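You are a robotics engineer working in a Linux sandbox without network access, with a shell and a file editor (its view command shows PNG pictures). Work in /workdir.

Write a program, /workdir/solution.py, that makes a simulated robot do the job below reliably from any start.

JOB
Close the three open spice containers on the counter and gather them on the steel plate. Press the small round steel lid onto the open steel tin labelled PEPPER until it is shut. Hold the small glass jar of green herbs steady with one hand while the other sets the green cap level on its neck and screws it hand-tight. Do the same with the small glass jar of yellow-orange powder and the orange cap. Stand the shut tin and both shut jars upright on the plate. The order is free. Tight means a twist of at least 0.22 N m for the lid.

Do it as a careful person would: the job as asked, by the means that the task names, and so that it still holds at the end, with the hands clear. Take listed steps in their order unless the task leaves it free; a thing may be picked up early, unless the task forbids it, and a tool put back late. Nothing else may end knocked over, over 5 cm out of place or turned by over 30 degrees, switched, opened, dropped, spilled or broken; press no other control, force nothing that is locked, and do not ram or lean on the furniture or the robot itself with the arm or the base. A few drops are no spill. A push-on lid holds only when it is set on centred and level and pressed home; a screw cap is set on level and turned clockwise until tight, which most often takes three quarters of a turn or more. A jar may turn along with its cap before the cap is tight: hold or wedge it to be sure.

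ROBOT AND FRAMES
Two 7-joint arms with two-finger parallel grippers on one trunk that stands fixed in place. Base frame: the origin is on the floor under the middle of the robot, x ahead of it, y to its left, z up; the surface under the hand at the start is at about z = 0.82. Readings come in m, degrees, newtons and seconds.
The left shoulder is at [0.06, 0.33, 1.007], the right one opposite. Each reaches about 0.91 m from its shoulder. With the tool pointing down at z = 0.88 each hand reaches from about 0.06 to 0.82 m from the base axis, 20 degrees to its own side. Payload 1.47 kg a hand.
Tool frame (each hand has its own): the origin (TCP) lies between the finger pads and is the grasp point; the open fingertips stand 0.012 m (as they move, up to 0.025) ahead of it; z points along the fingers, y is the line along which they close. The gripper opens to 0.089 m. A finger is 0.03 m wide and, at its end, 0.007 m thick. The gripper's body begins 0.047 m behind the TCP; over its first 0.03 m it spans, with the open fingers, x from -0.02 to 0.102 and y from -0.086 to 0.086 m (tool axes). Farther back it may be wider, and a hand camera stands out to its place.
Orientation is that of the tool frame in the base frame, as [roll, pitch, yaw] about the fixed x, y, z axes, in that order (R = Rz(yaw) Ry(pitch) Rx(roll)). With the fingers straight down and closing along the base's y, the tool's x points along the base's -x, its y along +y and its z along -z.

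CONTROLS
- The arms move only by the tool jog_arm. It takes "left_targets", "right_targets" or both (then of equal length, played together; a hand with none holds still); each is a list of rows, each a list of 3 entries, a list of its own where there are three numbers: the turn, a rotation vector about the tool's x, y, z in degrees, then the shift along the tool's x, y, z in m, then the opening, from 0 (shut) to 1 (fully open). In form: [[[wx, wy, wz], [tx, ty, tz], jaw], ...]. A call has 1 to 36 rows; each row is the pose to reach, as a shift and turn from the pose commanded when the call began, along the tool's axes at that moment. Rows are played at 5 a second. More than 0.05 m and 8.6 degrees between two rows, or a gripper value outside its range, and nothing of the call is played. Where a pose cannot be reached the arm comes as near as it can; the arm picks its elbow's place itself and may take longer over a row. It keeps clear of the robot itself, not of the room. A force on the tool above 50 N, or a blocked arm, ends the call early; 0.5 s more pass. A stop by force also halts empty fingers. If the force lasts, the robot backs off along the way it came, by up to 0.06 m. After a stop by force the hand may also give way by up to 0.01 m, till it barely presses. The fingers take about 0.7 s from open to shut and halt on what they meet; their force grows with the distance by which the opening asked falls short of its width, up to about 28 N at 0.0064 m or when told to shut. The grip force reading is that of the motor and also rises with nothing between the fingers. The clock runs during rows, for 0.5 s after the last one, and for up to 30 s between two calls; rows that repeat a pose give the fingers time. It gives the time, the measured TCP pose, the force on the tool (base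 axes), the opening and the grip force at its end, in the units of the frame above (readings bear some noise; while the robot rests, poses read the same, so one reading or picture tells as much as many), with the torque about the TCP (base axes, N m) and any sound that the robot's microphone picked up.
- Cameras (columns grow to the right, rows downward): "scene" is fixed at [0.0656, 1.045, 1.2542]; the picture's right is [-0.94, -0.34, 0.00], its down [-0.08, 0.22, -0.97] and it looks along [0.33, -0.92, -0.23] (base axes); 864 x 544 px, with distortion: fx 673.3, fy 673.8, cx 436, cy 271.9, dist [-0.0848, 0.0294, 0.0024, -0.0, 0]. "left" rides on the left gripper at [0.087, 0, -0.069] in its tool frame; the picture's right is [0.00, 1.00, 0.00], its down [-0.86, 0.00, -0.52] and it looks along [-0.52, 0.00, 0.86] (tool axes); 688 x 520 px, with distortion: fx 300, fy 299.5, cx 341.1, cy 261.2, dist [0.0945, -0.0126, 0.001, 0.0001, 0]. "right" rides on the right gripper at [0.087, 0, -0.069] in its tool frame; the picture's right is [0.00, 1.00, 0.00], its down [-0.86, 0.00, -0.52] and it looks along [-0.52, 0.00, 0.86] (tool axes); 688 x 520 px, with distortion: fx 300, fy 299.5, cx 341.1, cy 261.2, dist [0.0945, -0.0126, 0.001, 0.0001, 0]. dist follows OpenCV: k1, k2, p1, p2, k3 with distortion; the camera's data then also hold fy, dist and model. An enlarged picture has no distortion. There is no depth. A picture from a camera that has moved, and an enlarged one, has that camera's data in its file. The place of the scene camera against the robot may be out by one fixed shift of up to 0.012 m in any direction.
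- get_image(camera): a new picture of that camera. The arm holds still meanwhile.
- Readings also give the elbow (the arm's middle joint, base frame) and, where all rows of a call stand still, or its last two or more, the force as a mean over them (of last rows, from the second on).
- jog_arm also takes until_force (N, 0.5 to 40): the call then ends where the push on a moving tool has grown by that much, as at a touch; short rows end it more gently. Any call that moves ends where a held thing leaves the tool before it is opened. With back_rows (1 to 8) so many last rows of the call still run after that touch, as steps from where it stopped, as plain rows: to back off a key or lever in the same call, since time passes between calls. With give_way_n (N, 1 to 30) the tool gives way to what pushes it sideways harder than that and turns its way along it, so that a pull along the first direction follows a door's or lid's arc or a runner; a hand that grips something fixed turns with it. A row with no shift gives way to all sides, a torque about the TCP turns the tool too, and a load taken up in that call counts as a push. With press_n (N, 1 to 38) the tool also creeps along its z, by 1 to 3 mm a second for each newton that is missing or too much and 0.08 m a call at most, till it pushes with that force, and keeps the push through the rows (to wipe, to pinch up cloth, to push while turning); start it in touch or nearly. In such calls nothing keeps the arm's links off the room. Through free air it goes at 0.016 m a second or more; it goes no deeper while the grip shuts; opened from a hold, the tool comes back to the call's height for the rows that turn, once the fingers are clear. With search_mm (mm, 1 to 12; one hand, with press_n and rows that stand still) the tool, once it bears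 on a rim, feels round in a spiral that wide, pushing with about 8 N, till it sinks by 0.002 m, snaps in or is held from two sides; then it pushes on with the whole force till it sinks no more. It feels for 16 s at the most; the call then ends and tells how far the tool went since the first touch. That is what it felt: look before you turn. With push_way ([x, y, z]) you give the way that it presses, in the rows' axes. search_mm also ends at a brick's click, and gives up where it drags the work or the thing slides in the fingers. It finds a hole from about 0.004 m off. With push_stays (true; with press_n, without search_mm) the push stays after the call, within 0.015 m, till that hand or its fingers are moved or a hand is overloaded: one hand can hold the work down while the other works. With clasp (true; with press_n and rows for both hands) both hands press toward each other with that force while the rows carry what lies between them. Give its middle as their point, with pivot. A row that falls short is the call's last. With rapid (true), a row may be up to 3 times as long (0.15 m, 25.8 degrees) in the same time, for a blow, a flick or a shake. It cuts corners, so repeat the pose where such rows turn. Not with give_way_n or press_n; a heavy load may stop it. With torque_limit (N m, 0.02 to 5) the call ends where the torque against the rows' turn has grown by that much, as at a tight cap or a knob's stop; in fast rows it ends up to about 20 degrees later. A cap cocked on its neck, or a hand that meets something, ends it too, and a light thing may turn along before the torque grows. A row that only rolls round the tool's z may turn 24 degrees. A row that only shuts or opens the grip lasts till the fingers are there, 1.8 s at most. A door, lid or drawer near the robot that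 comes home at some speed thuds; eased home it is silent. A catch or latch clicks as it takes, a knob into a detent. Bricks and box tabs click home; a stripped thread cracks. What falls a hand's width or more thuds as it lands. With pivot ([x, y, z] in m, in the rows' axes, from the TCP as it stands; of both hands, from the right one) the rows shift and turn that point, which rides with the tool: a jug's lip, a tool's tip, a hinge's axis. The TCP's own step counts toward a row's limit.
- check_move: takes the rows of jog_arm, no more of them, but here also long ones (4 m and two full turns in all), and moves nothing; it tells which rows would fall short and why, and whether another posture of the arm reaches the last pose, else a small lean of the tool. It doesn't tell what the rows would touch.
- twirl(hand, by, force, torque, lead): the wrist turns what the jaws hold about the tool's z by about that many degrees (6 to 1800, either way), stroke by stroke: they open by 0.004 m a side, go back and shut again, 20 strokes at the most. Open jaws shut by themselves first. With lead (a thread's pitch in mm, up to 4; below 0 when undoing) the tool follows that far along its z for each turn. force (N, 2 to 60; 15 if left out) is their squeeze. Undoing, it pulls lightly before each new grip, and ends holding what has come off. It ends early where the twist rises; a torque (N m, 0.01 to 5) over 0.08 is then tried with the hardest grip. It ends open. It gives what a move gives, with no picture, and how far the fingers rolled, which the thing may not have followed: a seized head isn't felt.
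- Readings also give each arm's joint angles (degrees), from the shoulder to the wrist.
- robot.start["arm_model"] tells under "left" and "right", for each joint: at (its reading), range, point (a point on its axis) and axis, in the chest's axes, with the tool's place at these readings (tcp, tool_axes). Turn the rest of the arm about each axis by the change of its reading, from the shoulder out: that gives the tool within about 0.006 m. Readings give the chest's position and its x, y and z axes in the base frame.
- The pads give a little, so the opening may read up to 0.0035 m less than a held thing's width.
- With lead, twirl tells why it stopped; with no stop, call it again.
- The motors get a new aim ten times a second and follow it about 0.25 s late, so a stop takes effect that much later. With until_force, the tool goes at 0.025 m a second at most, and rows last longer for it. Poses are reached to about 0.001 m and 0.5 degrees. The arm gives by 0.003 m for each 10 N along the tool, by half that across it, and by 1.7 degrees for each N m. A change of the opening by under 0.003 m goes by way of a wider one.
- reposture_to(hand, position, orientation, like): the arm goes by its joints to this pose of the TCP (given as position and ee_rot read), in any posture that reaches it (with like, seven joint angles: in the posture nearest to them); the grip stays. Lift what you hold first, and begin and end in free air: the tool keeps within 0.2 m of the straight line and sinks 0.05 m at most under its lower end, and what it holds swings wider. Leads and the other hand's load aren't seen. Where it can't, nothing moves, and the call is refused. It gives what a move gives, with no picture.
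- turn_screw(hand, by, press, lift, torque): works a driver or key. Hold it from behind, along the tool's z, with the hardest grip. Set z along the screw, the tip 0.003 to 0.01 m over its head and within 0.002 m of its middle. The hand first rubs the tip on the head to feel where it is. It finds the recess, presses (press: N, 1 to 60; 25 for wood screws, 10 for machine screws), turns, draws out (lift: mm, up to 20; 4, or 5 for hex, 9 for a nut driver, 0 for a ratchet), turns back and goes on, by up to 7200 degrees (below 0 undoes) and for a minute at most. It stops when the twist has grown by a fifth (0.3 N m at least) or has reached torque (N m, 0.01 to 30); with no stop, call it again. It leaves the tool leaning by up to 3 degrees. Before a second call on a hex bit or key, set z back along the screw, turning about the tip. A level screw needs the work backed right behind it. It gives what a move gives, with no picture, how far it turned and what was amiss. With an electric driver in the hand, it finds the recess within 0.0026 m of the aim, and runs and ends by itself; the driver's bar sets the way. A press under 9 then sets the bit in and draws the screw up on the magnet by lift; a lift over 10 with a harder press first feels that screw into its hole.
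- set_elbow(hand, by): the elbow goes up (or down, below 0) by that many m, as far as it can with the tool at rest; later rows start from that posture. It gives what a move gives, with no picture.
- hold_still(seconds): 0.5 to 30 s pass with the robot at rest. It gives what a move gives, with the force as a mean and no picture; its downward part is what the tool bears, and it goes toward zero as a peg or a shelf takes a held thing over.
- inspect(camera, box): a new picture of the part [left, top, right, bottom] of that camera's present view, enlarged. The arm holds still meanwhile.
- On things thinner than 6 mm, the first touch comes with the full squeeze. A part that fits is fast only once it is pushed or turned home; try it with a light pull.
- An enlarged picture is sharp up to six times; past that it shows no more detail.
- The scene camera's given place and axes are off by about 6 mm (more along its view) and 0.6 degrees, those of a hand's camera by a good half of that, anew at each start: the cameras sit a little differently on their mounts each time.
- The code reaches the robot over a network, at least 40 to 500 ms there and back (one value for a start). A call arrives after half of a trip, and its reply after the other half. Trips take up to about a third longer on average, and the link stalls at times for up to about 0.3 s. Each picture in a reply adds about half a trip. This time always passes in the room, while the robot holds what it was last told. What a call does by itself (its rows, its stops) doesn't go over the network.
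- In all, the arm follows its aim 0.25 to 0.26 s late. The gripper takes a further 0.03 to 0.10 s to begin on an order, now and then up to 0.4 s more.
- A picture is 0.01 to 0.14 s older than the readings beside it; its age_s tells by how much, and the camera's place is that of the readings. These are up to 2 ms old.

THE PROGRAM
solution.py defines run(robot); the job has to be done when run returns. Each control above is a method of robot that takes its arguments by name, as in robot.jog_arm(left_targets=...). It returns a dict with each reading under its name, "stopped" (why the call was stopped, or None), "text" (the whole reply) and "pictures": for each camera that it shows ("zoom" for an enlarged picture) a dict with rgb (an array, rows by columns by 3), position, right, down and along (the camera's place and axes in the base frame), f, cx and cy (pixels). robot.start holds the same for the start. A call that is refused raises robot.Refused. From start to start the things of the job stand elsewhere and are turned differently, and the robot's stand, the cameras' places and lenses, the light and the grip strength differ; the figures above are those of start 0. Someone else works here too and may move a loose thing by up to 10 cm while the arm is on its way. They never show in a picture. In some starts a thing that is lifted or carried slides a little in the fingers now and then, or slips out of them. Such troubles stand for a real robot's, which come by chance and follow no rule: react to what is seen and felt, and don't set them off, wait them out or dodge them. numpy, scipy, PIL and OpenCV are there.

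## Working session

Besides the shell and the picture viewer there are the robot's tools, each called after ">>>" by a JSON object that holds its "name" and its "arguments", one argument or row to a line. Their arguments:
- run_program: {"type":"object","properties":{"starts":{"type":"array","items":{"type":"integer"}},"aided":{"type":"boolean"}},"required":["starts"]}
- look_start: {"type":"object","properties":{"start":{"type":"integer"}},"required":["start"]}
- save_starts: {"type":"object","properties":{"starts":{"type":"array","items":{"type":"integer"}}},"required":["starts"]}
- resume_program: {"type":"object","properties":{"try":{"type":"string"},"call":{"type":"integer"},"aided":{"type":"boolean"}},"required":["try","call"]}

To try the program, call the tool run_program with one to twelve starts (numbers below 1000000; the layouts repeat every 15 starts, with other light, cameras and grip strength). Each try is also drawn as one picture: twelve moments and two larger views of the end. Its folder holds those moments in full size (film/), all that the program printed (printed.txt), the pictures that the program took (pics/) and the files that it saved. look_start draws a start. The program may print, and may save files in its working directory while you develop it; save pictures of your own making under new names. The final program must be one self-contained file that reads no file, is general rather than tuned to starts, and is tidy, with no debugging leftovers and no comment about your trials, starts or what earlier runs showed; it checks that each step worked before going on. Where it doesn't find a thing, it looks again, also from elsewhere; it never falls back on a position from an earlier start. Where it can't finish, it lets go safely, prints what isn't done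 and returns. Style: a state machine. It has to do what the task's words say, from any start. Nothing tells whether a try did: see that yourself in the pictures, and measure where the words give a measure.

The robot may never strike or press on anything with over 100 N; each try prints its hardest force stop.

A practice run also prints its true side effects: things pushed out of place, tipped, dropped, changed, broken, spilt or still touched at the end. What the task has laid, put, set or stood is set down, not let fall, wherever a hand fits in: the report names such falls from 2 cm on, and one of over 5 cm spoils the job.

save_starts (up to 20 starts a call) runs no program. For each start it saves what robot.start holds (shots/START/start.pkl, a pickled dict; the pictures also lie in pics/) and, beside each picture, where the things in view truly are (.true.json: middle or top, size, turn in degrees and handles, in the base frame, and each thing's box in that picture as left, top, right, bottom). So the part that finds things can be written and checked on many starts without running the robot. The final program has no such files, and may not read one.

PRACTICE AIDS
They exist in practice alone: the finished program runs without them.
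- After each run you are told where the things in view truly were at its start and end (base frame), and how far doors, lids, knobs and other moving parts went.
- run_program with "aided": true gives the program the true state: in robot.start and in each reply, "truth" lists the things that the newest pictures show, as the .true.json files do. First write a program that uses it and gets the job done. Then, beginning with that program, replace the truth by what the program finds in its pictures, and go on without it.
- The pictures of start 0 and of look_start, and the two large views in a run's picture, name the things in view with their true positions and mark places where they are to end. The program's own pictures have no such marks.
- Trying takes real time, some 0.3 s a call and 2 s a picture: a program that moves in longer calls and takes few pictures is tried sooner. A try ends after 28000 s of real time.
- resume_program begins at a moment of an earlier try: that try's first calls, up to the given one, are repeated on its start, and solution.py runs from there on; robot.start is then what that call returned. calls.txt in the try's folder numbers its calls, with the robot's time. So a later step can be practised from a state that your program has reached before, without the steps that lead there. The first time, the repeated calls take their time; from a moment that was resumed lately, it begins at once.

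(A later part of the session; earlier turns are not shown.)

```bash
cd /workdir; cat dev/p4_job.py
```

```text
# ---------------------------------------------------------------- the job

VANTAGES = ((0.46, 0.19, 1.20, 0.0), (0.46, 0.38, 1.18, -10.0), (0.54, 0.13, 1.12, -15.0), (0.36, 0.15, 1.22, 20.0))
PARKING = (0.36, 0.50, 1.15, 15.0)              # x, y, z and azimuth of the left hand; the right one mirrors them
SURVEY_DIP = 65.0
CAMERA = np.array([0.087, 0.0, -0.069])
CAMERA_AXES = np.array([[0.0, 1.0, 0.0], [-0.8564, 0.0, -0.5163], [-0.5163, 0.0, 0.8564]]).T
LEAST_LIKENESS = 0.36
HIGH_CARRY = COUNTER + 0.21                     # at this height a hand with a jar clears the other jar
HOOK_DIP = 82.0
THREAD_PITCH = 0.004
TIGHT, TIGHT_ENOUGH = 0.33, 0.25                # twist aimed for, and the least that will do where the grip slips first
MOST_SETBACKS, MOST_TROUBLES = 12, 24           # with one container, and in all


class State(Enum):
    SURVEY = auto()
    CALIBRATE = auto()
    CHOOSE = auto()
    MAKE_ROOM = auto()
    TAKE_OFF = auto()
    TURN_OVER = auto()
    GAUGE = auto()
    FETCH = auto()
    SET_LID = auto()
    PRESS = auto()
    HOLD = auto()
    SET_CAP = auto()
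    SCREW = auto()
    GATHER = auto()
    REVIEW = auto()
    RECOVER = auto()
    DONE = auto()


class Job:
    """The state machine. Each state is the method of its name, which gives the next state or raises Trouble."""

    def __init__(self, robot):
        self.link = Link(robot)
        self.arms = {side: Arm(self.link, side) for side in SHOULDER}
        self.layout = Layout()
        self.containers = [self.layout[name] for name in COVERS]
        self.first_views = [WideView(robot.start["pictures"][side]) for side in SHOULDER]
        self.container = self.cover = None      # the ones being worked on
        self.worker = None                      # the arm that fits them together
        self.flats = None                       # the azimuth at which the fingers meet flat sides of the tin
        self.hold_azimuth = None                # set while the left arm is in its level posture
        self.troubles = 0

    def run(self):
        state = State.SURVEY
        while state is not State.DONE:
            try:
                state = getattr(self, state.name.lower())()
            except Trouble as trouble:
                print(f"{state.name}: {trouble}")
                self.troubles += 1
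                if self.container:
                    self.container.setbacks += 1
                state = State.RECOVER if self.troubles <= MOST_TROUBLES + 2 else State.DONE
        self.report()

    def report(self):
        for container in self.containers:
            if not container.shut:
                print(f"Not done: the {container.name} is not shut.")
            if not self.layout.on_plate(container):
                print(f"Not done: the {container.name} is not on the plate.")

    # ------------------------------------------------------------ states

    def survey(self):
        """Find every thing in wide views, from more places if one doesn't show."""
        views, self.first_views = self.first_views, []
        for vantage in VANTAGES:
            for arm in self.arms.values():
                self.stand_by(arm, vantage, SURVEY_DIP)
            views += [self.wide_view(arm) for arm in self.arms.values()]
            if self.identify(views):
                break
        for thing in self.layout.apart:
            if thing.xy is None:
                raise Trouble(f"cannot see the {thing.name}")
        if self.layout.area is None:
            places = [thing.xy for thing in self.layout.apart]
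            self.layout.area = np.min(places, 0), np.max(places, 0)
        return State.CALIBRATE

    def calibrate(self):
        """Learn how each hand's camera sits, from two looks at one thing with the hand turned in between."""
        for side, arm in self.arms.items():
            if arm.mount is not None:
                continue
            thing = min(map(self.layout.cover_for, self.containers), key=lambda cover: distance(cover.xy, SHOULDER[side]))
            self.make_way(arm)
            shots = []
            for roll in (60.0, -60.0):
                self.locate(arm, thing, radial(side, thing.xy) + roll)
                shots.append((self.close_picture(arm, thing), arm.axes, thing.xy))
            mount = np.zeros(3)
            for _ in range(2):
                (first, first_rise, _), (second, second_rise, _) = (
                    fit_resting(View(picture, axes @ mount), thing.shape, at(xy, thing.floor)) for picture, axes, xy in shots)
                mount[:2] += np.linalg.solve((shots[0][1] - shots[1][1])[:2, :2], second - first)
                mount[2] += (first_rise + second_rise) / 2
            if np.abs(mount[:2]).max() > 0.011:
                raise Trouble(f"the {thing.name} moved between two looks")
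            arm.mount = mount
        return State.CHOOSE

    def choose(self):
        """Pick the next step. A container that gives trouble waits till the others have had their turn."""
        pending = [container for container in self.containers
                   if not self.layout.gathered(container) and container.setbacks < MOST_SETBACKS]
        if not pending:
            self.container = None
            return State.REVIEW
        self.container = container = min(pending, key=lambda thing: (thing.setbacks // 4, thing is not self.container))
        self.cover = cover = self.layout.cover_for(container)
        for thing in (container, cover):
            if thing.lost:
                raise Trouble(f"cannot see the {thing.name}")
        if not container.cover and cover.floor > PLATE_FLOOR:
            return State.TAKE_OFF
        if self.layout.hindrances(container):
            return State.MAKE_ROOM
        if container.shut:
            return State.GATHER
        if cover.upturned or cover.lying is not None:
            return State.TURN_OVER
        self.worker = self.arms[self.layout.closing_side(container)[1]]
        self.make_way(self.worker)
        if container.name == "tin":
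            return State.PRESS if container.cover else State.GAUGE
        return State.HOLD if container.cover else State.FETCH

    def make_room(self):
        """Move the container, its cover or a thing in the way, so that the work on the container becomes possible."""
        thing, place = self.layout.helpful_move(self.container)
        if thing is None:
            raise Trouble(f"there is no room to work on the {self.container.name}")
        self.shift(thing, at(place, COUNTER))
        self.container.setbacks += 1
        return State.CHOOSE

    def take_off(self):
        """Put a cover that lies loose on top of its container back on the counter."""
        for place in self.layout.free_places(self.cover):
            if self.layout.carry(self.cover, at(place, COUNTER)):
                self.shift(self.cover, at(place, COUNTER))
                return State.SURVEY
        raise Trouble(f"neither hand can take the {self.cover.name} off")

    def turn_over(self):
        """Right a cover that lies on its side or upside down, by quarter turns at a place with room for them."""
        cover, (side, place) = self.cover, self.layout.tipping_place(self.cover)
        if side is None:
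            raise Trouble(f"there is no room to turn the {cover.name} over")
        arm = self.arms[side]
        self.make_way(arm)
        self.approach(arm, cover)
        self.pick(arm, cover)
        self.transport(arm, at(place, COUNTER), radial(side, place))
        self.set_down(arm, at(place, COUNTER))
        if cover.upturned:
            self.quarter_turn(arm, cover, flat=True)
        self.quarter_turn(arm, cover, flat=False)
        cover.upturned, cover.lying = False, None
        arm.fly(at(place, TRAVEL_HEIGHT), arm.azimuth)
        return State.SURVEY

    def gauge(self):
        """Feel how the flat sides of the tin stand."""
        tin, arm = self.container, self.worker
        self.approach(arm, tin)
        self.reach_down(arm, at(tin.xy, tin.floor + tin.shape.grip))
        self.flats = self.feel_flats(arm, tin)
        return State.FETCH

    def fetch(self):
        """Pick up the container's lid or cap, if it lies the right way up."""
        self.approach(self.worker, self.cover)
        if self.cover.upturned or self.cover.lying is not None:
            return State.CHOOSE
        self.pick(self.worker, self.cover)
        return State.SET_LID if self.container.name == "tin" else State.HOLD

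    def set_lid(self):
        """Set the lid on the tin, flat side to flat side. It is a close fit: its back edge is hooked over the rim and
        drawn snug, and then it is levelled; where it jams, it is twisted a little for the next try."""
        tin, arm = self.container, self.worker
        flats = nearest_flats(self.flats, self.grip_azimuth(arm, tin))
        self.carry_low(arm, tin.xy)
        self.locate(arm, tin, flats)
        self.check_load(arm)

        def position(middle, back_edge, azimuth, dip):
            return at(middle, back_edge + tin.radius * math.cos(math.radians(dip))) - tool_axes(azimuth, dip) @ arm.load_foot

        middle, draw = tin.xy - 0.008 * heading(flats), 0.012
        hooked = position(middle, tin.top, flats, HOOK_DIP)
        arm.go(at(hooked, arm.aim[2]), dip=HOOK_DIP)
        arm.go(hooked + 0.012 * UP, step=0.02)
        if not arm.lower(hooked[2] - 0.02, force=2.0, step=0.002):
            raise Trouble("the lid did not meet the tin")
        back_edge = tin.top + arm.aim[2] - hooked[2] + 0.0025
        for azimuth in flats + np.array([0.0, 0.0, 2.5, -2.5, 5.0, -5.0]):
            middle = middle + draw * heading(azimuth)
            arm.move(position(middle, back_edge, azimuth, HOOK_DIP), azimuth, HOOK_DIP, step=0.002, turn=3.0)
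            level = position(middle + 0.002 * heading(azimuth), back_edge, azimuth, DOWN)
            arm.move(level, dip=DOWN, turn=1.0, until_force=3.0)
            on = arm.dip > DOWN - 1.5 and arm.lower(level[2] - 0.014, force=3.0, step=0.002) and arm.aim[2] < level[2] - 0.0035
            self.check_load(arm)
            middle, draw = arm.load_place[:2], 0.002
            if on:
                tin.cover, tin.xy, arm.load = self.cover, middle, None
                arm.set_opening(FULL_OPENING)
                return State.PRESS
        raise Trouble("the lid does not go onto the tin")

    def press(self):
        """Press the lid home with the fingertips."""
        tin, arm = self.container, self.worker
        self.approach(arm, tin)
        arm.set_opening(0.027)
        home = tin.top + tip_length(0.027)
        arm.go(at(tin.xy, arm.aim[2]))
        arm.go(at(tin.xy, home + 0.015))
        if not arm.lower(home - 0.004, step=0.002):
            raise Trouble("the fingertips did not meet the lid")
        snapped = any("snap" in arm.move(press_n=force, rest=6)["text"] for force in (20.0, 30.0))
        tin.shut = snapped or arm.position[2] < home + 0.001
        if not tin.shut:
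            tin.lose_cover()
            raise Trouble("the lid did not go home")
        arm.rise()
        return State.CHOOSE

    def hold(self):
        """Take hold of the jar from the side with the left hand, while the right one watches from above."""
        jar, holder, worker = self.container, self.arms["left"], self.worker
        azimuth = self.layout.hold(jar)
        if azimuth is None:
            raise Trouble(f"there is no room to hold the {jar.name}")
        first, _ = stroke(jar.xy, azimuth)
        aside = jar.xy + 0.17 * heading(azimuth)
        if not (worker.load and self.carry_low(worker, aside)):
            worker.fly(at(aside, TRAVEL_HEIGHT), first)
        ready, aimed_at = hold_position(jar.xy, azimuth, HOLD_RUN), jar.xy
        self.hold_azimuth = azimuth
        holder.set_opening(FULL_OPENING)
        holder.repose(ready + 0.12 * UP, azimuth, HOLD_DIP, level_posture(jar.xy))
        holder.go(ready, step=0.02, until_force=6.0)
        self.locate(worker, jar, first)
        if distance(jar.xy, aimed_at) > 0.015:
            raise Trouble(f"the {jar.name} has been moved")
        holder.go(hold_position(jar.xy, azimuth), step=0.02, until_force=4.0)
        if not jar.fills(holder.set_opening(0.0)):
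            raise Trouble(f"the left hand has no hold of the {jar.name}")
        self.locate(worker, jar, first)
        if not jar.cover:
            return State.SET_CAP
        worker.set_opening(jar.opening)
        self.reach_down(worker, at(jar.xy, jar.face[1] + jar.cover.shape.grip + 0.003))
        return State.SCREW

    def set_cap(self):
        """Set the cap level on the held jar's neck, feeling for the fit if it lands on the rim."""
        jar, cap, arm = self.container, self.cover, self.worker
        self.check_load(arm)
        seated = at(jar.xy, jar.floor + cap.shape.seat + 0.003) - arm.aim_axes @ arm.load_foot
        arm.go(at(seated, arm.aim[2]))
        arm.go(seated + 0.024 * UP, step=0.02, rest=1)
        on = arm.lower(seated[2] - 0.012, force=2.5, step=0.002)
        if on and arm.position[2] > seated[2] + 0.003:
            rim = arm.position[2]
            on = "sank" in (arm.move(press_n=8.0, search_mm=5.0, rest=3)["stopped"] or "") or arm.position[2] < rim - 0.007
        self.check_load(arm)
        if not on:
            raise Trouble(f"the {cap.name} did not go onto the {jar.name}")
        jar.cover, cap.turned, arm.load = cap, 0.0, None
        return State.SCREW

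    def screw(self):
        """Turn the cap clockwise, stroke by stroke, until both wrists feel it tight."""
        jar, cap, arm = self.container, self.cover, self.worker
        first, last = stroke(jar.xy, self.hold_azimuth)
        lowest = jar.face[1] + cap.shape.grip
        position, twists, tight = at(jar.xy, lowest + 0.0025), [0.0], False
        while not tight:
            arm.set_opening(jar.opening)
            arm.go(position, first, rest=1)
            azimuth, idle, fresh = first, self.twist(), cap.turned == 0.0
            if not cap.fills(arm.set_opening(0.0)) or cap.turned > 600.0:
                jar.lose_cover()
                raise Trouble(f"the {cap.name} is not on its thread")
            while not tight and azimuth > (last - 10.0 if twists[-1] > 0.1 else last):
                step = 4.0 if twists[-1] > 0.08 else min(12.0, max(azimuth - last, 4.0))
                azimuth, cap.turned = azimuth - step, cap.turned + step
                position[2] = max(position[2] - THREAD_PITCH * step / 360.0, lowest)
                arm.move(position, azimuth, turn=12.0, rest=2)
                twists.append(self.twist() - idle)
                tight = min(twists[-2:]) > TIGHT or (len(twists) > 6 and min(np.median(twists[-6:]), *twists[-2:]) > TIGHT_ENOUGH)
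            if tight and fresh:
                arm.move(azimuth=first + 4.0)
                jar.cover, arm.load = None, cap
                raise Trouble(f"the {cap.name} binds at once, as if it sat askew")
        jar.shut = True
        arm.set_opening(jar.opening)
        self.withdraw()
        return State.CHOOSE

    def gather(self):
        """Stand the shut container on the plate."""
        self.look_at_plate()
        self.shift(self.container, self.layout.slot(self.container))
        return State.SURVEY

    def review(self):
        """Look at the plate and at each container on it, and take the hands away."""
        gathered = [container for container in self.containers if self.layout.gathered(container)]
        self.look_at_plate()
        for container in gathered:
            if not self.layout.gathered(container):
                raise Trouble(f"the {container.name} is not on the plate's floor")
        self.stand_by(self.arms["left"], PARKING)
        return State.DONE

    def recover(self):
        """Put down what is carried, let go, get the hands clear, and begin again from what can be seen."""
        for arm in self.arms.values():
            arm.resync()
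            if arm.load and arm.set_opening(0.0) < 0.01:
                arm.load.xy, arm.load.floor, arm.load.fallen = arm.load_place[:2], COUNTER, True
                arm.load = None
        self.withdraw()
        for arm in self.arms.values():
            if arm.load:
                self.put_aside(arm)
        for arm in self.arms.values():
            self.stand_by(arm, PARKING)
        return State.SURVEY if self.troubles <= MOST_TROUBLES else State.DONE

    # ------------------------------------------------------------ looking and feeling

    def shift_of(self, arm):
        return 0.0 if arm.mount is None else arm.axes @ arm.mount

    def wide_view(self, arm):
        return WideView(self.link.call("get_image", camera=arm.side)["pictures"][arm.side], self.shift_of(arm))

    def identify(self, views):
        """Update the places of the things from wide views; tells whether all that should show do.

        A thing that doesn't show is taken to be where it was, until a close look has missed it there.
        """
        found, complete = [], True
        for thing in self.layout.apart:
            options = [(score, xy, floor, True) for score, xy, floor in self.layout.sightings(thing, views, found)]
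            if thing.xy is not None:
                options.append((LEAST_LIKENESS + 0.09, thing.xy, thing.floor, thing.floor == PLATE_FLOOR))
            options = [(score - thing.doubt(xy), xy, *more) for score, xy, *more in options]
            score, xy, floor, seen = max(options, key=lambda option: option[0], default=(0.0, None, None, False))
            thing.lost = score < LEAST_LIKENESS
            complete = complete and seen and not thing.lost
            if not thing.lost:
                self.layout.place(thing, xy, floor)
                found.append(thing)
        return complete

    def zoom(self, arm, point, half):
        """An enlarged picture of what lies within about `half` of a point."""
        local = CAMERA_AXES.T @ (arm.axes.T @ (point - arm.position) - CAMERA)
        middle = np.array([343.0, 260.0]) + 300.0 * local[:2] / local[2]
        span = 300.0 * half / local[2] * np.array([1.32, 1.0])
        box = np.clip([middle - span, middle + span], 0, (688, 520)).astype(int)
        return self.link.call("inspect", camera=arm.side, box=box.ravel().tolist())["pictures"]["zoom"]

    def close_picture(self, arm, thing):
        return self.zoom(arm, at(thing.xy, thing.top), 1.2 * thing.radius + 0.02)

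    def locate(self, arm, thing, azimuth, dip=DOWN):
        """Measure a thing's place from close by; gives the view."""
        for _ in range(3):
            arm.fly(look_position(thing, thing.xy, azimuth, dip), azimuth, dip)
            view, expected = View(self.close_picture(arm, thing), self.shift_of(arm)), thing.xy
            if not self.layout.measure(thing, view, 0.45):
                break
            if distance(thing.xy, expected) < 0.012:
                return view
        thing.misses.append(thing.xy)
        raise Trouble(f"the {thing.name} is not where it was seen")

    def look_at_plate(self):
        """Measure the places of the plate and of the containers on it."""
        plate, arm = self.layout["plate"], self.arms["left"]
        self.make_way(arm)
        view = self.locate(arm, plate, radial("left", plate.xy), LEANING)
        for container in self.containers:
            if container.floor == PLATE_FLOOR and not self.layout.measure(container, view, 0.3):
                container.misses.append(container.xy)
                raise Trouble(f"the {container.name} is not where it was put")

    def check_plate(self, arm):
        """See with the camera of a hand over the plate that the plate has stayed in its place."""
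        plate = self.layout["plate"]
        xy, _, shown = fit_resting(self.wide_view(arm), plate.shape, at(plate.xy, COUNTER))
        if shown < 0.15 or distance(xy, plate.xy) > 0.008:
            raise Trouble("the plate is not where it was seen")

    def check_load(self, arm):
        if not arm.load.fills(arm.read("gripper_width")):
            raise Trouble(f"the {arm.load.name} has slipped")

    def feel_flats(self, arm, thing):
        """Gauge the width of the tin or lid between the fingers from five sides; gives the azimuth at which it is least."""
        azimuths, widths = arm.azimuth + FACET * np.linspace(0.4, -0.4, 5), []
        for azimuth in azimuths:
            arm.go(azimuth=azimuth, rest=1)
            widths.append(arm.set_opening(0.0))
            arm.set_opening(thing.opening)
            if not thing.fills(widths[-1]):
                thing.misses.append(thing.xy)
                raise Trouble(f"the {thing.name} is not between the fingers")
        guesses = azimuths.mean() + FACET * np.linspace(-0.5, 0.5, 121)[:, None]
        to_corner = FACET / 2 - np.abs(nearest_flats(guesses, azimuths) - azimuths)
        return guesses[np.std(widths - 2 * thing.radius * np.cos(np.radians(to_corner)), axis=1).argmin(), 0]

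    def twist(self):
        """The twist between the two hands about the vertical."""
        return (self.arms["right"].read("ft_torque")[2] - self.arms["left"].read("ft_torque")[2]) / 2

    # ------------------------------------------------------------ handling

    def stand_by(self, arm, pose, dip=DOWN):
        """Bring an empty hand to a pose high over its own side, in the arm's usual posture."""
        x, y, z, azimuth = np.array(pose) * (1.0, OUTWARD[arm.side], 1.0, OUTWARD[arm.side])
        if np.linalg.norm(arm.aim - (x, y, z)) > 0.01:
            if arm.aim[2] < TRAVEL_HEIGHT + 0.04:
                arm.move(at(arm.aim, TRAVEL_HEIGHT + 0.05))
            arm.opening = FULL_OPENING
            arm.repose(np.array([x, y, z]), azimuth, dip, upright_posture(arm.side, (x, y)))
            arm.set_opening(FULL_OPENING)

    def make_way(self, arm):
        self.stand_by(self.arms["left" if arm.side == "right" else "right"], PARKING)

    def withdraw(self):
        """Open the hands that carry nothing and take them up, a level one backward first. A carried container stays low."""
        for arm in reversed(self.arms.values()):
            level = arm.dip < 45.0
            if not arm.load:
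                arm.set_opening(FULL_OPENING if level else max(arm.opening, arm.read("gripper_width") + 0.016))
            if level:
                arm.move(arm.aim - HOLD_RUN * arm.aim_axes[:, 2], step=0.02)
                self.stand_by(arm, PARKING)
            elif arm.aim[2] < TRAVEL_HEIGHT and arm.load not in self.containers:
                arm.move(at(arm.aim, TRAVEL_HEIGHT + 0.02), step=0.03)
            if not level and self.hold_azimuth is not None:
                arm.move(at(arm.aim[:2] + 0.12 * heading(self.hold_azimuth), TRAVEL_HEIGHT + 0.05))
        self.hold_azimuth = None

    def grip_azimuth(self, arm, thing, dip=DOWN):
        grip = self.layout.grip(arm.side, thing, dip=dip)
        if not grip:
            raise Trouble(f"there is no room for the hand at the {thing.name}")
        return grip[1]

    def approach(self, arm, thing, dip=DOWN):
        """Look at a thing from close by, with the hand opened and turned to grip it."""
        arm.set_opening(thing.opening)
        self.locate(arm, thing, self.grip_azimuth(arm, thing, dip), dip)

    def reach_down(self, arm, position, azimuth=None):
        """Take the open hand over a place and down to it; a touch on the way is trouble."""
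        arm.go(at(position, arm.aim[2]), azimuth)
        if arm.aim[2] > COUNTER + 0.14:
            arm.go(at(position, COUNTER + 0.14))
        arm.go(position, step=0.005, until_force=4.0)

    def pick(self, arm, thing):
        """Grip the thing that a hand has approached."""
        foot = at(thing.xy, thing.floor)
        self.reach_down(arm, foot + thing.shape.grip * UP, None if thing.lying is None else self.grip_azimuth(arm, thing))
        if thing.name == "lid":
            arm.go(azimuth=self.feel_flats(arm, thing), rest=1)
        if not thing.fills(arm.set_opening(0.0)):
            raise Trouble(f"the {thing.name} is not between the fingers")
        arm.load, arm.load_foot = thing, arm.axes.T @ (foot - arm.position) * (1.0, 0.0, 1.0)

    def carry_to(self, arm, position, azimuth=None):
        if np.linalg.norm(position - arm.aim) > 0.001 or azimuth is not None:
            arm.go(position, azimuth, step=0.02 if distance(position, arm.aim) > 0.001 else 0.01)
            self.check_load(arm)

    def carry_low(self, arm, xy):
        """Lift a cover and take it toward a place as far as it gets without rising; tells whether that is all the way."""
        self.carry_to(arm, arm.aim + LIFT * UP)
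        self.carry_to(arm, self.layout.low_stretch(arm.load, arm.side, arm.aim, arm.azimuth, xy))
        return distance(arm.aim, xy) < 0.001

    def transport(self, arm, foot, azimuth):
        """Take what a hand grips over a place: as low as the way allows, and in short legs, after which the grip is checked."""
        thing = arm.load
        by_way_of = self.layout.route(thing, Carry(arm.side, arm.dip, arm.azimuth, azimuth), foot)
        for goal in [foot] if by_way_of is None else [by_way_of, foot]:
            first, last = np.append(arm.aim[:2], arm.azimuth), np.append(goal[:2], arm.unwound(goal, azimuth))
            stops = np.linspace(first, last, math.ceil(distance(first, last) / 0.035 + 0.01) + 1)
            for leg in zip(stops, stops[1:]):
                height = HIGH_CARRY if by_way_of is None else self.layout.leg_height(thing, arm.side, arm.dip, leg, foot)
                self.carry_to(arm, at(arm.aim, height))
                self.carry_to(arm, at(leg[1], height), leg[1][2])

    def shift(self, thing, foot):
        """Carry a thing to where its foot is at this place."""
        carry = self.layout.carry(thing, foot)
        if not carry:
            raise Trouble(f"neither hand can carry the {thing.name}")
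        arm = self.arms[carry.side]
        self.make_way(arm)
        self.approach(arm, thing, carry.dip)
        self.pick(arm, thing)
        self.transport(arm, foot, carry.last)
        if foot[2] == PLATE_FLOOR:
            self.check_plate(arm)
        self.set_down(arm, foot)
        arm.rise()

    def set_down(self, arm, foot):
        """Lower what a hand carries until it stands, and let go of it."""
        position = foot - arm.aim_axes @ arm.load_foot
        arm.go(at(position, arm.aim[2]), step=0.02)
        touched = arm.lower(position[2] - 0.014, force=3.0, step=0.003)
        self.check_load(arm)
        if not touched or arm.position[2] > position[2] + 0.013:
            raise Trouble(f"the {arm.load.name} found no footing")
        self.let_go(arm)

    def let_go(self, arm):
        thing, xy = arm.load, arm.load_place[:2]
        thing.xy, thing.floor, arm.load = xy, self.layout.floor_at(xy), None
        if thing.lying is not None:
            thing.lying = arm.azimuth
        arm.set_opening(thing.opening)

    def put_aside(self, arm):
        """Set what a hand carries down on a free part of the counter, or else where it is. It may hang lower than it did."""
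        thing, dip = arm.load, DOWN if arm.dip > (DOWN + LEANING) / 2 else LEANING
        thing.xy, thing.floor = arm.load_place[:2], COUNTER
        stays = thing in self.containers and self.layout.is_free(thing, thing.xy, 0.004)
        for xy in [] if stays else self.layout.free_places(thing):
            grip = self.layout.grip(arm.side, thing, at(xy, COUNTER), dip)
            if grip:
                direct = self.layout.route(thing, Carry(arm.side, dip, arm.azimuth, grip[1]), at(xy, COUNTER)) is thing.xy
                height = max(arm.aim[2], carry_height(thing, at(xy, COUNTER)) + 0.03 if direct else HIGH_CARRY)
                arm.move(at(arm.aim, height), step=0.02)
                arm.move(at(xy, height), grip[1], dip, step=0.02)
                break
        arm.lower(COUNTER + thing.shape.grip - 0.014, force=3.0)
        self.let_go(arm)
        arm.move(at(arm.aim, TRAVEL_HEIGHT), step=0.03)

    def quarter_turn(self, arm, cover, flat):
        """Tip the cover between the open fingers backward by a quarter turn: from flat onto its side, or from its side flat."""
        heights, tips = (cover.shape.height / 2, 0.98 * cover.radius), tip_length(2 * cover.radius)
        before, after = heights if flat else heights[::-1]
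        middle = np.array([0.006, 0.0, tips] if flat else [-0.008, 0.0, tips - 0.004])
        steep, shallow = TIPPING_DIPS

        def position(height, dip):
            return at(cover.xy, COUNTER + height) - tool_axes(arm.azimuth, dip) @ middle

        arm.go(position(0.06, arm.dip))
        arm.go(position(0.06, steep), dip=steep)
        arm.go(position(before, steep), step=0.004, until_force=4.0)
        if not cover.fills(arm.set_opening(0.0)):
            raise Trouble(f"the {cover.name} is not between the fingers")
        arm.go(position(0.06, steep), step=0.01)
        arm.go(position(0.06, shallow), dip=shallow)
        arm.lower(position(after - 0.006, shallow)[2], force=2.5, step=0.002)
        arm.set_opening(cover.opening)


def run(robot):
    Job(robot).run()
```

```bash
cd /workdir; cat dev/p1_motion.py; cat dev/hooks.py
```

```text
"""Close the pepper tin and the two spice jars, and stand all three on the steel plate."""
import math
from dataclasses import dataclass, replace
from enum import Enum, auto

import cv2
import numpy as np
from scipy.optimize import least_squares
from scipy.spatial import ConvexHull
from scipy.spatial.transform import Rotation

COUNTER = 0.82
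UP = np.array([0.0, 0.0, 1.0])
SHOULDER = {"left": np.array([0.06, 0.33, 1.007]), "right": np.array([0.06, -0.33, 1.007])}
OUTWARD = {"left": 1.0, "right": -1.0}
FULL_OPENING = 0.089
TRAVEL_HEIGHT = 0.975                           # at this height a hand with a lid or cap clears the jars
DOWN = 90.0                                     # dip of a hand that points straight down


class Trouble(Exception):
    """A step did not work out."""


# ---------------------------------------------------------------- geometry

def wrap(degrees):
    return (degrees + 180.0) % 360.0 - 180.0


def heading(degrees):
    return np.array([math.cos(math.radians(degrees)), math.sin(math.radians(degrees))])


def bearing(vector):
    return math.degrees(math.atan2(vector[1], vector[0]))


def at(xy, z):
    return np.array([xy[0], xy[1], z], float)


def distance(a, b):
    return math.hypot(a[0] - b[0], a[1] - b[1])


def tool_axes(azimuth, dip):
    """Axes of a hand whose fingers point `dip` degrees below the horizon toward `azimuth`.

    The fingers close level. The camera is on top, or toward the azimuth if they point straight down.
    """
    ahead, sin, cos = at(heading(azimuth), 0.0), math.sin(math.radians(dip)), math.cos(math.radians(dip))
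    x, z = sin * ahead + cos * UP, cos * ahead - sin * UP
    return np.column_stack([x, np.cross(z, x), z])


def radial(side, xy):
    """Azimuth from a shoulder to a place."""
    return bearing(np.asarray(xy)[:2] - SHOULDER[side][:2])


def tip_length(opening):
    """How far the fingertips stand ahead of the TCP; the fingers swing on links."""
    return math.sqrt(0.0547 ** 2 - (opening / 2 - 0.0095) ** 2) - 0.030


def reaches(side, position, azimuth, dip=DOWN):
    """Whether a hand that points about down gets to this pose with some reach and wrist roll to spare."""
    wrist = position - 0.247 * tool_axes(azimuth, dip)[:, 2] - SHOULDER[side]
    out = math.hypot(wrist[0], wrist[1]) - 0.076
    roll = abs(wrap(azimuth - radial(side, position)))
    return out > 0.15 and math.hypot(out, wrist[2]) < 0.632 and roll <= (150.0 if dip == DOWN else 60.0)


def upright_posture(side, xy):
    """Rough joint angles, elbow up, of an arm whose hand points down."""
    return [-OUTWARD[side] * radial(side, xy), -22.0, 0.0, 110.0, 0.0, 80.0, 0.0]


def level_posture(xy):
    """Rough joint angles, elbow up, of the left arm when its hand lies level and points to the right."""
    stretch = distance(xy, SHOULDER["left"]) - 0.55
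    return [-radial("left", xy) - 22.0, 18.0 + 120.0 * stretch, 0.0, 128.0 - 200.0 * stretch, 110.0, 72.0, -155.0]


# ---------------------------------------------------------------- arms

class Link:
    """The robot and its latest readings."""

    def __init__(self, robot):
        self.robot = robot
        self.readings = robot.start

    def call(self, control, **arguments):
        try:
            reply = getattr(self.robot, control)(**arguments)
        except self.robot.Refused as refusal:
            raise Trouble(f"{control} was refused: {refusal}") from refusal
        if "left_position" in reply:
            self.readings = reply
        return reply


class Arm:
    """One arm, moved by poses in the base frame: position, azimuth and dip."""

    def __init__(self, link, side):
        self.link, self.side = link, side
        self.opening = FULL_OPENING
        self.mount = None                       # how far its camera sits off its given place, in tool axes
        self.load = None                        # the thing that it carries
        self.load_foot = None                   # the middle of that thing's foot, in tool axes
        self.resync()

    def read(self, name):
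        return self.link.readings[f"{self.side}_{name}"]

    @property
    def position(self):
        return np.array(self.read("position"))

    @property
    def axes(self):
        return Rotation.from_euler("xyz", self.read("ee_rot"), degrees=True).as_matrix()

    @property
    def load_place(self):
        return self.position + self.axes @ self.load_foot

    def resync(self):
        """Take the measured pose for the commanded one."""
        self.aim, self.aim_axes = self.position, self.axes
        self.azimuth = bearing(self.aim_axes[:, 1]) + 90.0
        fingers = self.aim_axes[:, 2]
        self.dip = math.degrees(math.atan2(-fingers[2], fingers[:2] @ heading(self.azimuth)))

    def play(self, poses, **options):
        """Play (position, axes) poses as the rows of one call."""
        rows = [[Rotation.from_matrix(self.aim_axes.T @ axes).as_rotvec(degrees=True).tolist(),
                 (self.aim_axes.T @ (position - self.aim)).tolist(),
                 self.opening / FULL_OPENING] for position, axes in poses]
        return self.link.call("jog_arm", **{f"{self.side}_targets": rows}, **options)

    def unwound(self, position, azimuth):
        """The value of this azimuth that the wrist gets to without running into its stop."""
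        roll = OUTWARD[self.side] * self.read("joint angles")[6]
        now = roll + wrap(self.azimuth - radial(self.side, self.aim) - roll)
        swing = wrap(radial(self.side, position) - radial(self.side, self.aim))
        return self.azimuth + swing + wrap(azimuth - radial(self.side, position)) - now

    def move(self, position=None, azimuth=None, dip=None, step=0.04, turn=8.0, rest=0, **options):
        """Go straight to a pose. Gives the reply; a stop ends the move where it is."""
        position = self.aim if position is None else np.array(position, float)
        dip = self.dip if dip is None else dip
        if azimuth is None or azimuth == self.azimuth:
            azimuth = self.azimuth
        elif dip > 45.0:
            azimuth = self.unwound(position, azimuth)
        else:
            azimuth = self.azimuth + wrap(azimuth - self.azimuth)
        first = np.array([*self.aim, self.azimuth, self.dip])
        change = np.array([*position, azimuth, dip]) - first
        count = max(1, math.ceil(np.linalg.norm(change[:3]) / step), math.ceil(math.hypot(*change[3:]) / turn))
        way = [first + change * min(1.0, k / count) for k in range(1, count + rest + 1)]
        calls = max(math.ceil(len(way) / 36), math.ceil(abs(change[3]) / 160.0), 1)
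        for part in np.array_split(way, calls):
            poses = [(row[:3], tool_axes(*row[3:])) for row in part]
            origin, reply = self.aim, self.play(poses, **options)
            (self.aim, self.aim_axes), (self.azimuth, self.dip) = poses[-1], part[-1][3:]
            if reply["stopped"]:
                line = self.aim - origin
                if "row's line" in reply["stopped"] and not change[3:].any():
                    self.aim = origin + line * ((self.position - origin) @ line) / (line @ line)
                else:
                    self.resync()
                break
        return reply

    def near_aim(self, metres, degrees):
        turn = Rotation.from_matrix(self.aim_axes.T @ self.axes).magnitude()
        return np.linalg.norm(self.position - self.aim) < metres and math.degrees(turn) < degrees

    def go(self, position=None, azimuth=None, dip=None, **options):
        """A move through free air that has to arrive."""
        position = self.aim if position is None else position
        azimuth, dip = self.azimuth if azimuth is None else azimuth, self.dip if dip is None else dip
        for _ in range(3):
            stopped = self.move(position, azimuth, dip, **options)["stopped"]
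            if stopped:
                raise Trouble(f"the {self.side} hand was {stopped}")
            if not self.near_aim(0.0025, 1.0):
                self.move(rest=1)
            if self.near_aim(0.0025, 1.0):
                return
            self.resync()
        raise Trouble(f"the {self.side} hand falls short of its goal")

    def rise(self):
        if self.aim[2] < TRAVEL_HEIGHT - 0.005:
            self.go(at(self.aim, TRAVEL_HEIGHT), step=0.03)

    def fly(self, position, azimuth, dip=DOWN):
        """Go to a pose by way of a height that clears everything on the counter."""
        self.rise()
        if position[2] < TRAVEL_HEIGHT - 0.005:
            self.go(at(position, TRAVEL_HEIGHT), azimuth, dip)
        self.go(position, azimuth, dip, rest=1)

    def lower(self, z, force=4.0, step=0.004):
        """Go down to a height or to the first touch; tells whether it touched."""
        return bool(self.move(at(self.aim, z), step=step, until_force=force)["stopped"])

    def set_opening(self, opening):
        """Open or shut the fingers; gives the width that they then read."""
        self.opening = min(opening, FULL_OPENING)
        self.play([(self.aim, self.aim_axes)])
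        return self.read("gripper_width")

    def repose(self, position, azimuth, dip, like):
        """Change to another posture by the joints, in free air."""
        angles = Rotation.from_matrix(tool_axes(azimuth, dip)).as_euler("xyz", degrees=True)
        reply = self.link.call("reposture_to", hand=self.side, position=list(map(float, position)),
                               orientation=angles.tolist(), like=list(map(float, like)))
        self.resync()
        if reply["stopped"] or np.linalg.norm(self.position - position) > 0.01:
            raise Trouble(f"the {self.side} arm did not get into its posture")



# ================================================================ DEV HOOKS
import pickle as _pickle, time as _time, traceback as _tb
MOST_TROUBLES = 7
_LOG = []; _TRUTH = [None]
_NAMES = {'lid': 'pepper tin lid', 'tin': 'pepper tin', 'plate': 'steel dinner plate', 'cap': 'lid', 'jar': 'spice jar'}
def _true(name, near):
    T = [t for t in (_TRUTH[0] or []) if t['name'] == _NAMES[name.split()[-1]]]
    return min(T, key=lambda t: np.linalg.norm(np.array(t['centre'])[:len(near)] - near)) if T else None
_call = Link.call
_N = [0]; _F = open('trace.txt', 'w'); _TAG = ['']; _JOB = [None]
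def _p(*a): print(*a, file=_F, flush=True)
def _call2(self, control, **kw):
    r = _call(self, control, **kw); _N[0] += 1
    if r.get('truth'): _TRUTH[0] = r['truth']
    extra = [l[:200] for l in r['text'].split('\n') if l.startswith(('heard', 'the left tool went', 'the right tool went'))]
    if r.get('stopped') or extra:
        s = 'left' if 'left_targets' in kw or kw.get('hand') == 'left' else 'right'
        _p('     call', _N[0], s[0], r.get(s + '_position'), 'F', r.get(s + '_force'), 'w', r.get(s + '_gripper_width'),
           (r.get('stopped') or '').replace('the force on the tool changed by as much as was asked', 'touch').split('; the commanded')[0][:120], extra or '')
    for k, pic in r.get('pictures', {}).items():
        _LOG.append(dict(n=_N[0], key=k, side=kw.get('camera'), pic=pic, truth=r.get('truth'), tag=_TAG[0], mount=_JOB[0].arms[kw.get('camera') or 'left'].mount,
                         known={t.name: (t.xy, t.floor, t.face) for t in _JOB[0].layout.apart},
                         readings={k: v for k, v in self.readings.items() if k not in ('pictures', 'arm_model', 'truth', 'text')}))
    return r
Link.call = _call2
def _wrap_state(name):
    f = getattr(Job, name)
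    def g(self):
        _p(f'{name.upper()} call {_N[0]} t {self.link.readings["time_s"]}', self.container.name if self.container else '')
        _TAG[0] = name
        try: return f(self)
        except Trouble as e:
            _p('  TROUBLE', e, 'call', _N[0], {s: (a.read('position'), a.read('gripper_width')) for s, a in self.arms.items()}); raise
    setattr(Job, name, g)
for _s in State:
    if _s is not State.DONE: _wrap_state(_s.name.lower())
_fit = fit_resting; _fitc = fit_cover; _LAST = [None]
def fit_resting(*a, **k):
    _LAST[0] = _fit(*a, **k); return _LAST[0]
def fit_cover(*a, **k):
    _LAST[0] = _fitc(*a, **k); return _LAST[0]
_measure = Layout.measure
def _measure2(self, thing, view, least):
    before, face = thing.xy, thing.face
    ok = _measure(self, thing, view, least)
    xy, rise, shown, *more = _LAST[0]; t = _true(thing.name, xy)
    _LOG[-1].setdefault('measured', []).append((thing.name, face, before)); _LOG[-1]['tag'] = 'locate ' + _LOG[-1]['measured'][0][0]
    _p(f'   measure call {_N[0]} {_LOG[-1]["side"][0]} {thing.name}/{face[0]} xy {xy.round(4)} moved {distance(xy, before) * 1000:.1f} rise {rise * 1000:.1f} shown {shown:.2f}', more if any(more) else '',
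       t and f'ERR {((xy - t["centre"][:2]) * 1000).round(1)} z {t["centre"][2]} tilt {t.get("tilt")} yaw {t.get("yaw")}' or '')
    return ok
Layout.measure = _measure2
_flats = Job.feel_flats
def _flats2(self, arm, thing):
    v = _flats(self, arm, thing); t = _true(thing.name, thing.xy)
    _p(f'   flats {thing.name} {v:.1f}', t and f'ERR {(v - t["yaw"]) % 30 - 15:.1f}' or ''); return v
Job.feel_flats = _flats2
_cp = Job.check_plate
def _cp2(self, arm):
    _TAG[0] = 'over plate'
    try: _cp(self, arm)
    finally: _p(f'   plate check off {distance(_LAST[0][0], self.layout["plate"].xy) * 1000:.1f} shown {_LAST[0][2]:.2f}')
Job.check_plate = _cp2
_twist = Job.twist
def _twist2(self):
    v = _twist(self); a = self.arms['right']
    _F.write(f'[{a.azimuth:.0f} {v:.2f}] '); return v
Job.twist = _twist2
_wd = Job.withdraw
def _wd2(self):
    _p(''); _wd(self)
Job.withdraw = _wd2
_ident = Job.identify
def _ident2(self, views):
    m = _ident(self, views); _p('   identify', {t.name: None if t.xy is None else t.xy.round(3).tolist() + [t.floor] * bool(t.floor != COUNTER) + ['LOST'] * bool(t.lost) for t in self.layout.apart}, m); return m
Job.identify = _ident2
def _main(job): job.run()
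def run(robot):
    job = _JOB[0] = Job(robot)
    try: _main(job)
    except Exception: _p(_tb.format_exc()); print(_tb.format_exc()[-600:])
    _p('END t', job.link.readings['time_s'], 'calls', _N[0], 'troubles', job.troubles, {s: a.mount for s, a in job.arms.items()})
    print('troubles', job.troubles)
    for e in _LOG: e['pic'] = {k: (cv2.imencode('.jpg', v, [cv2.IMWRITE_JPEG_QUALITY, 96, cv2.IMWRITE_JPEG_SAMPLING_FACTOR, 0x111111])[1] if k == 'rgb' else v) for k, v in e['pic'].items()}
    _pickle.dump(_LOG, open('log.pkl', 'wb'))
```

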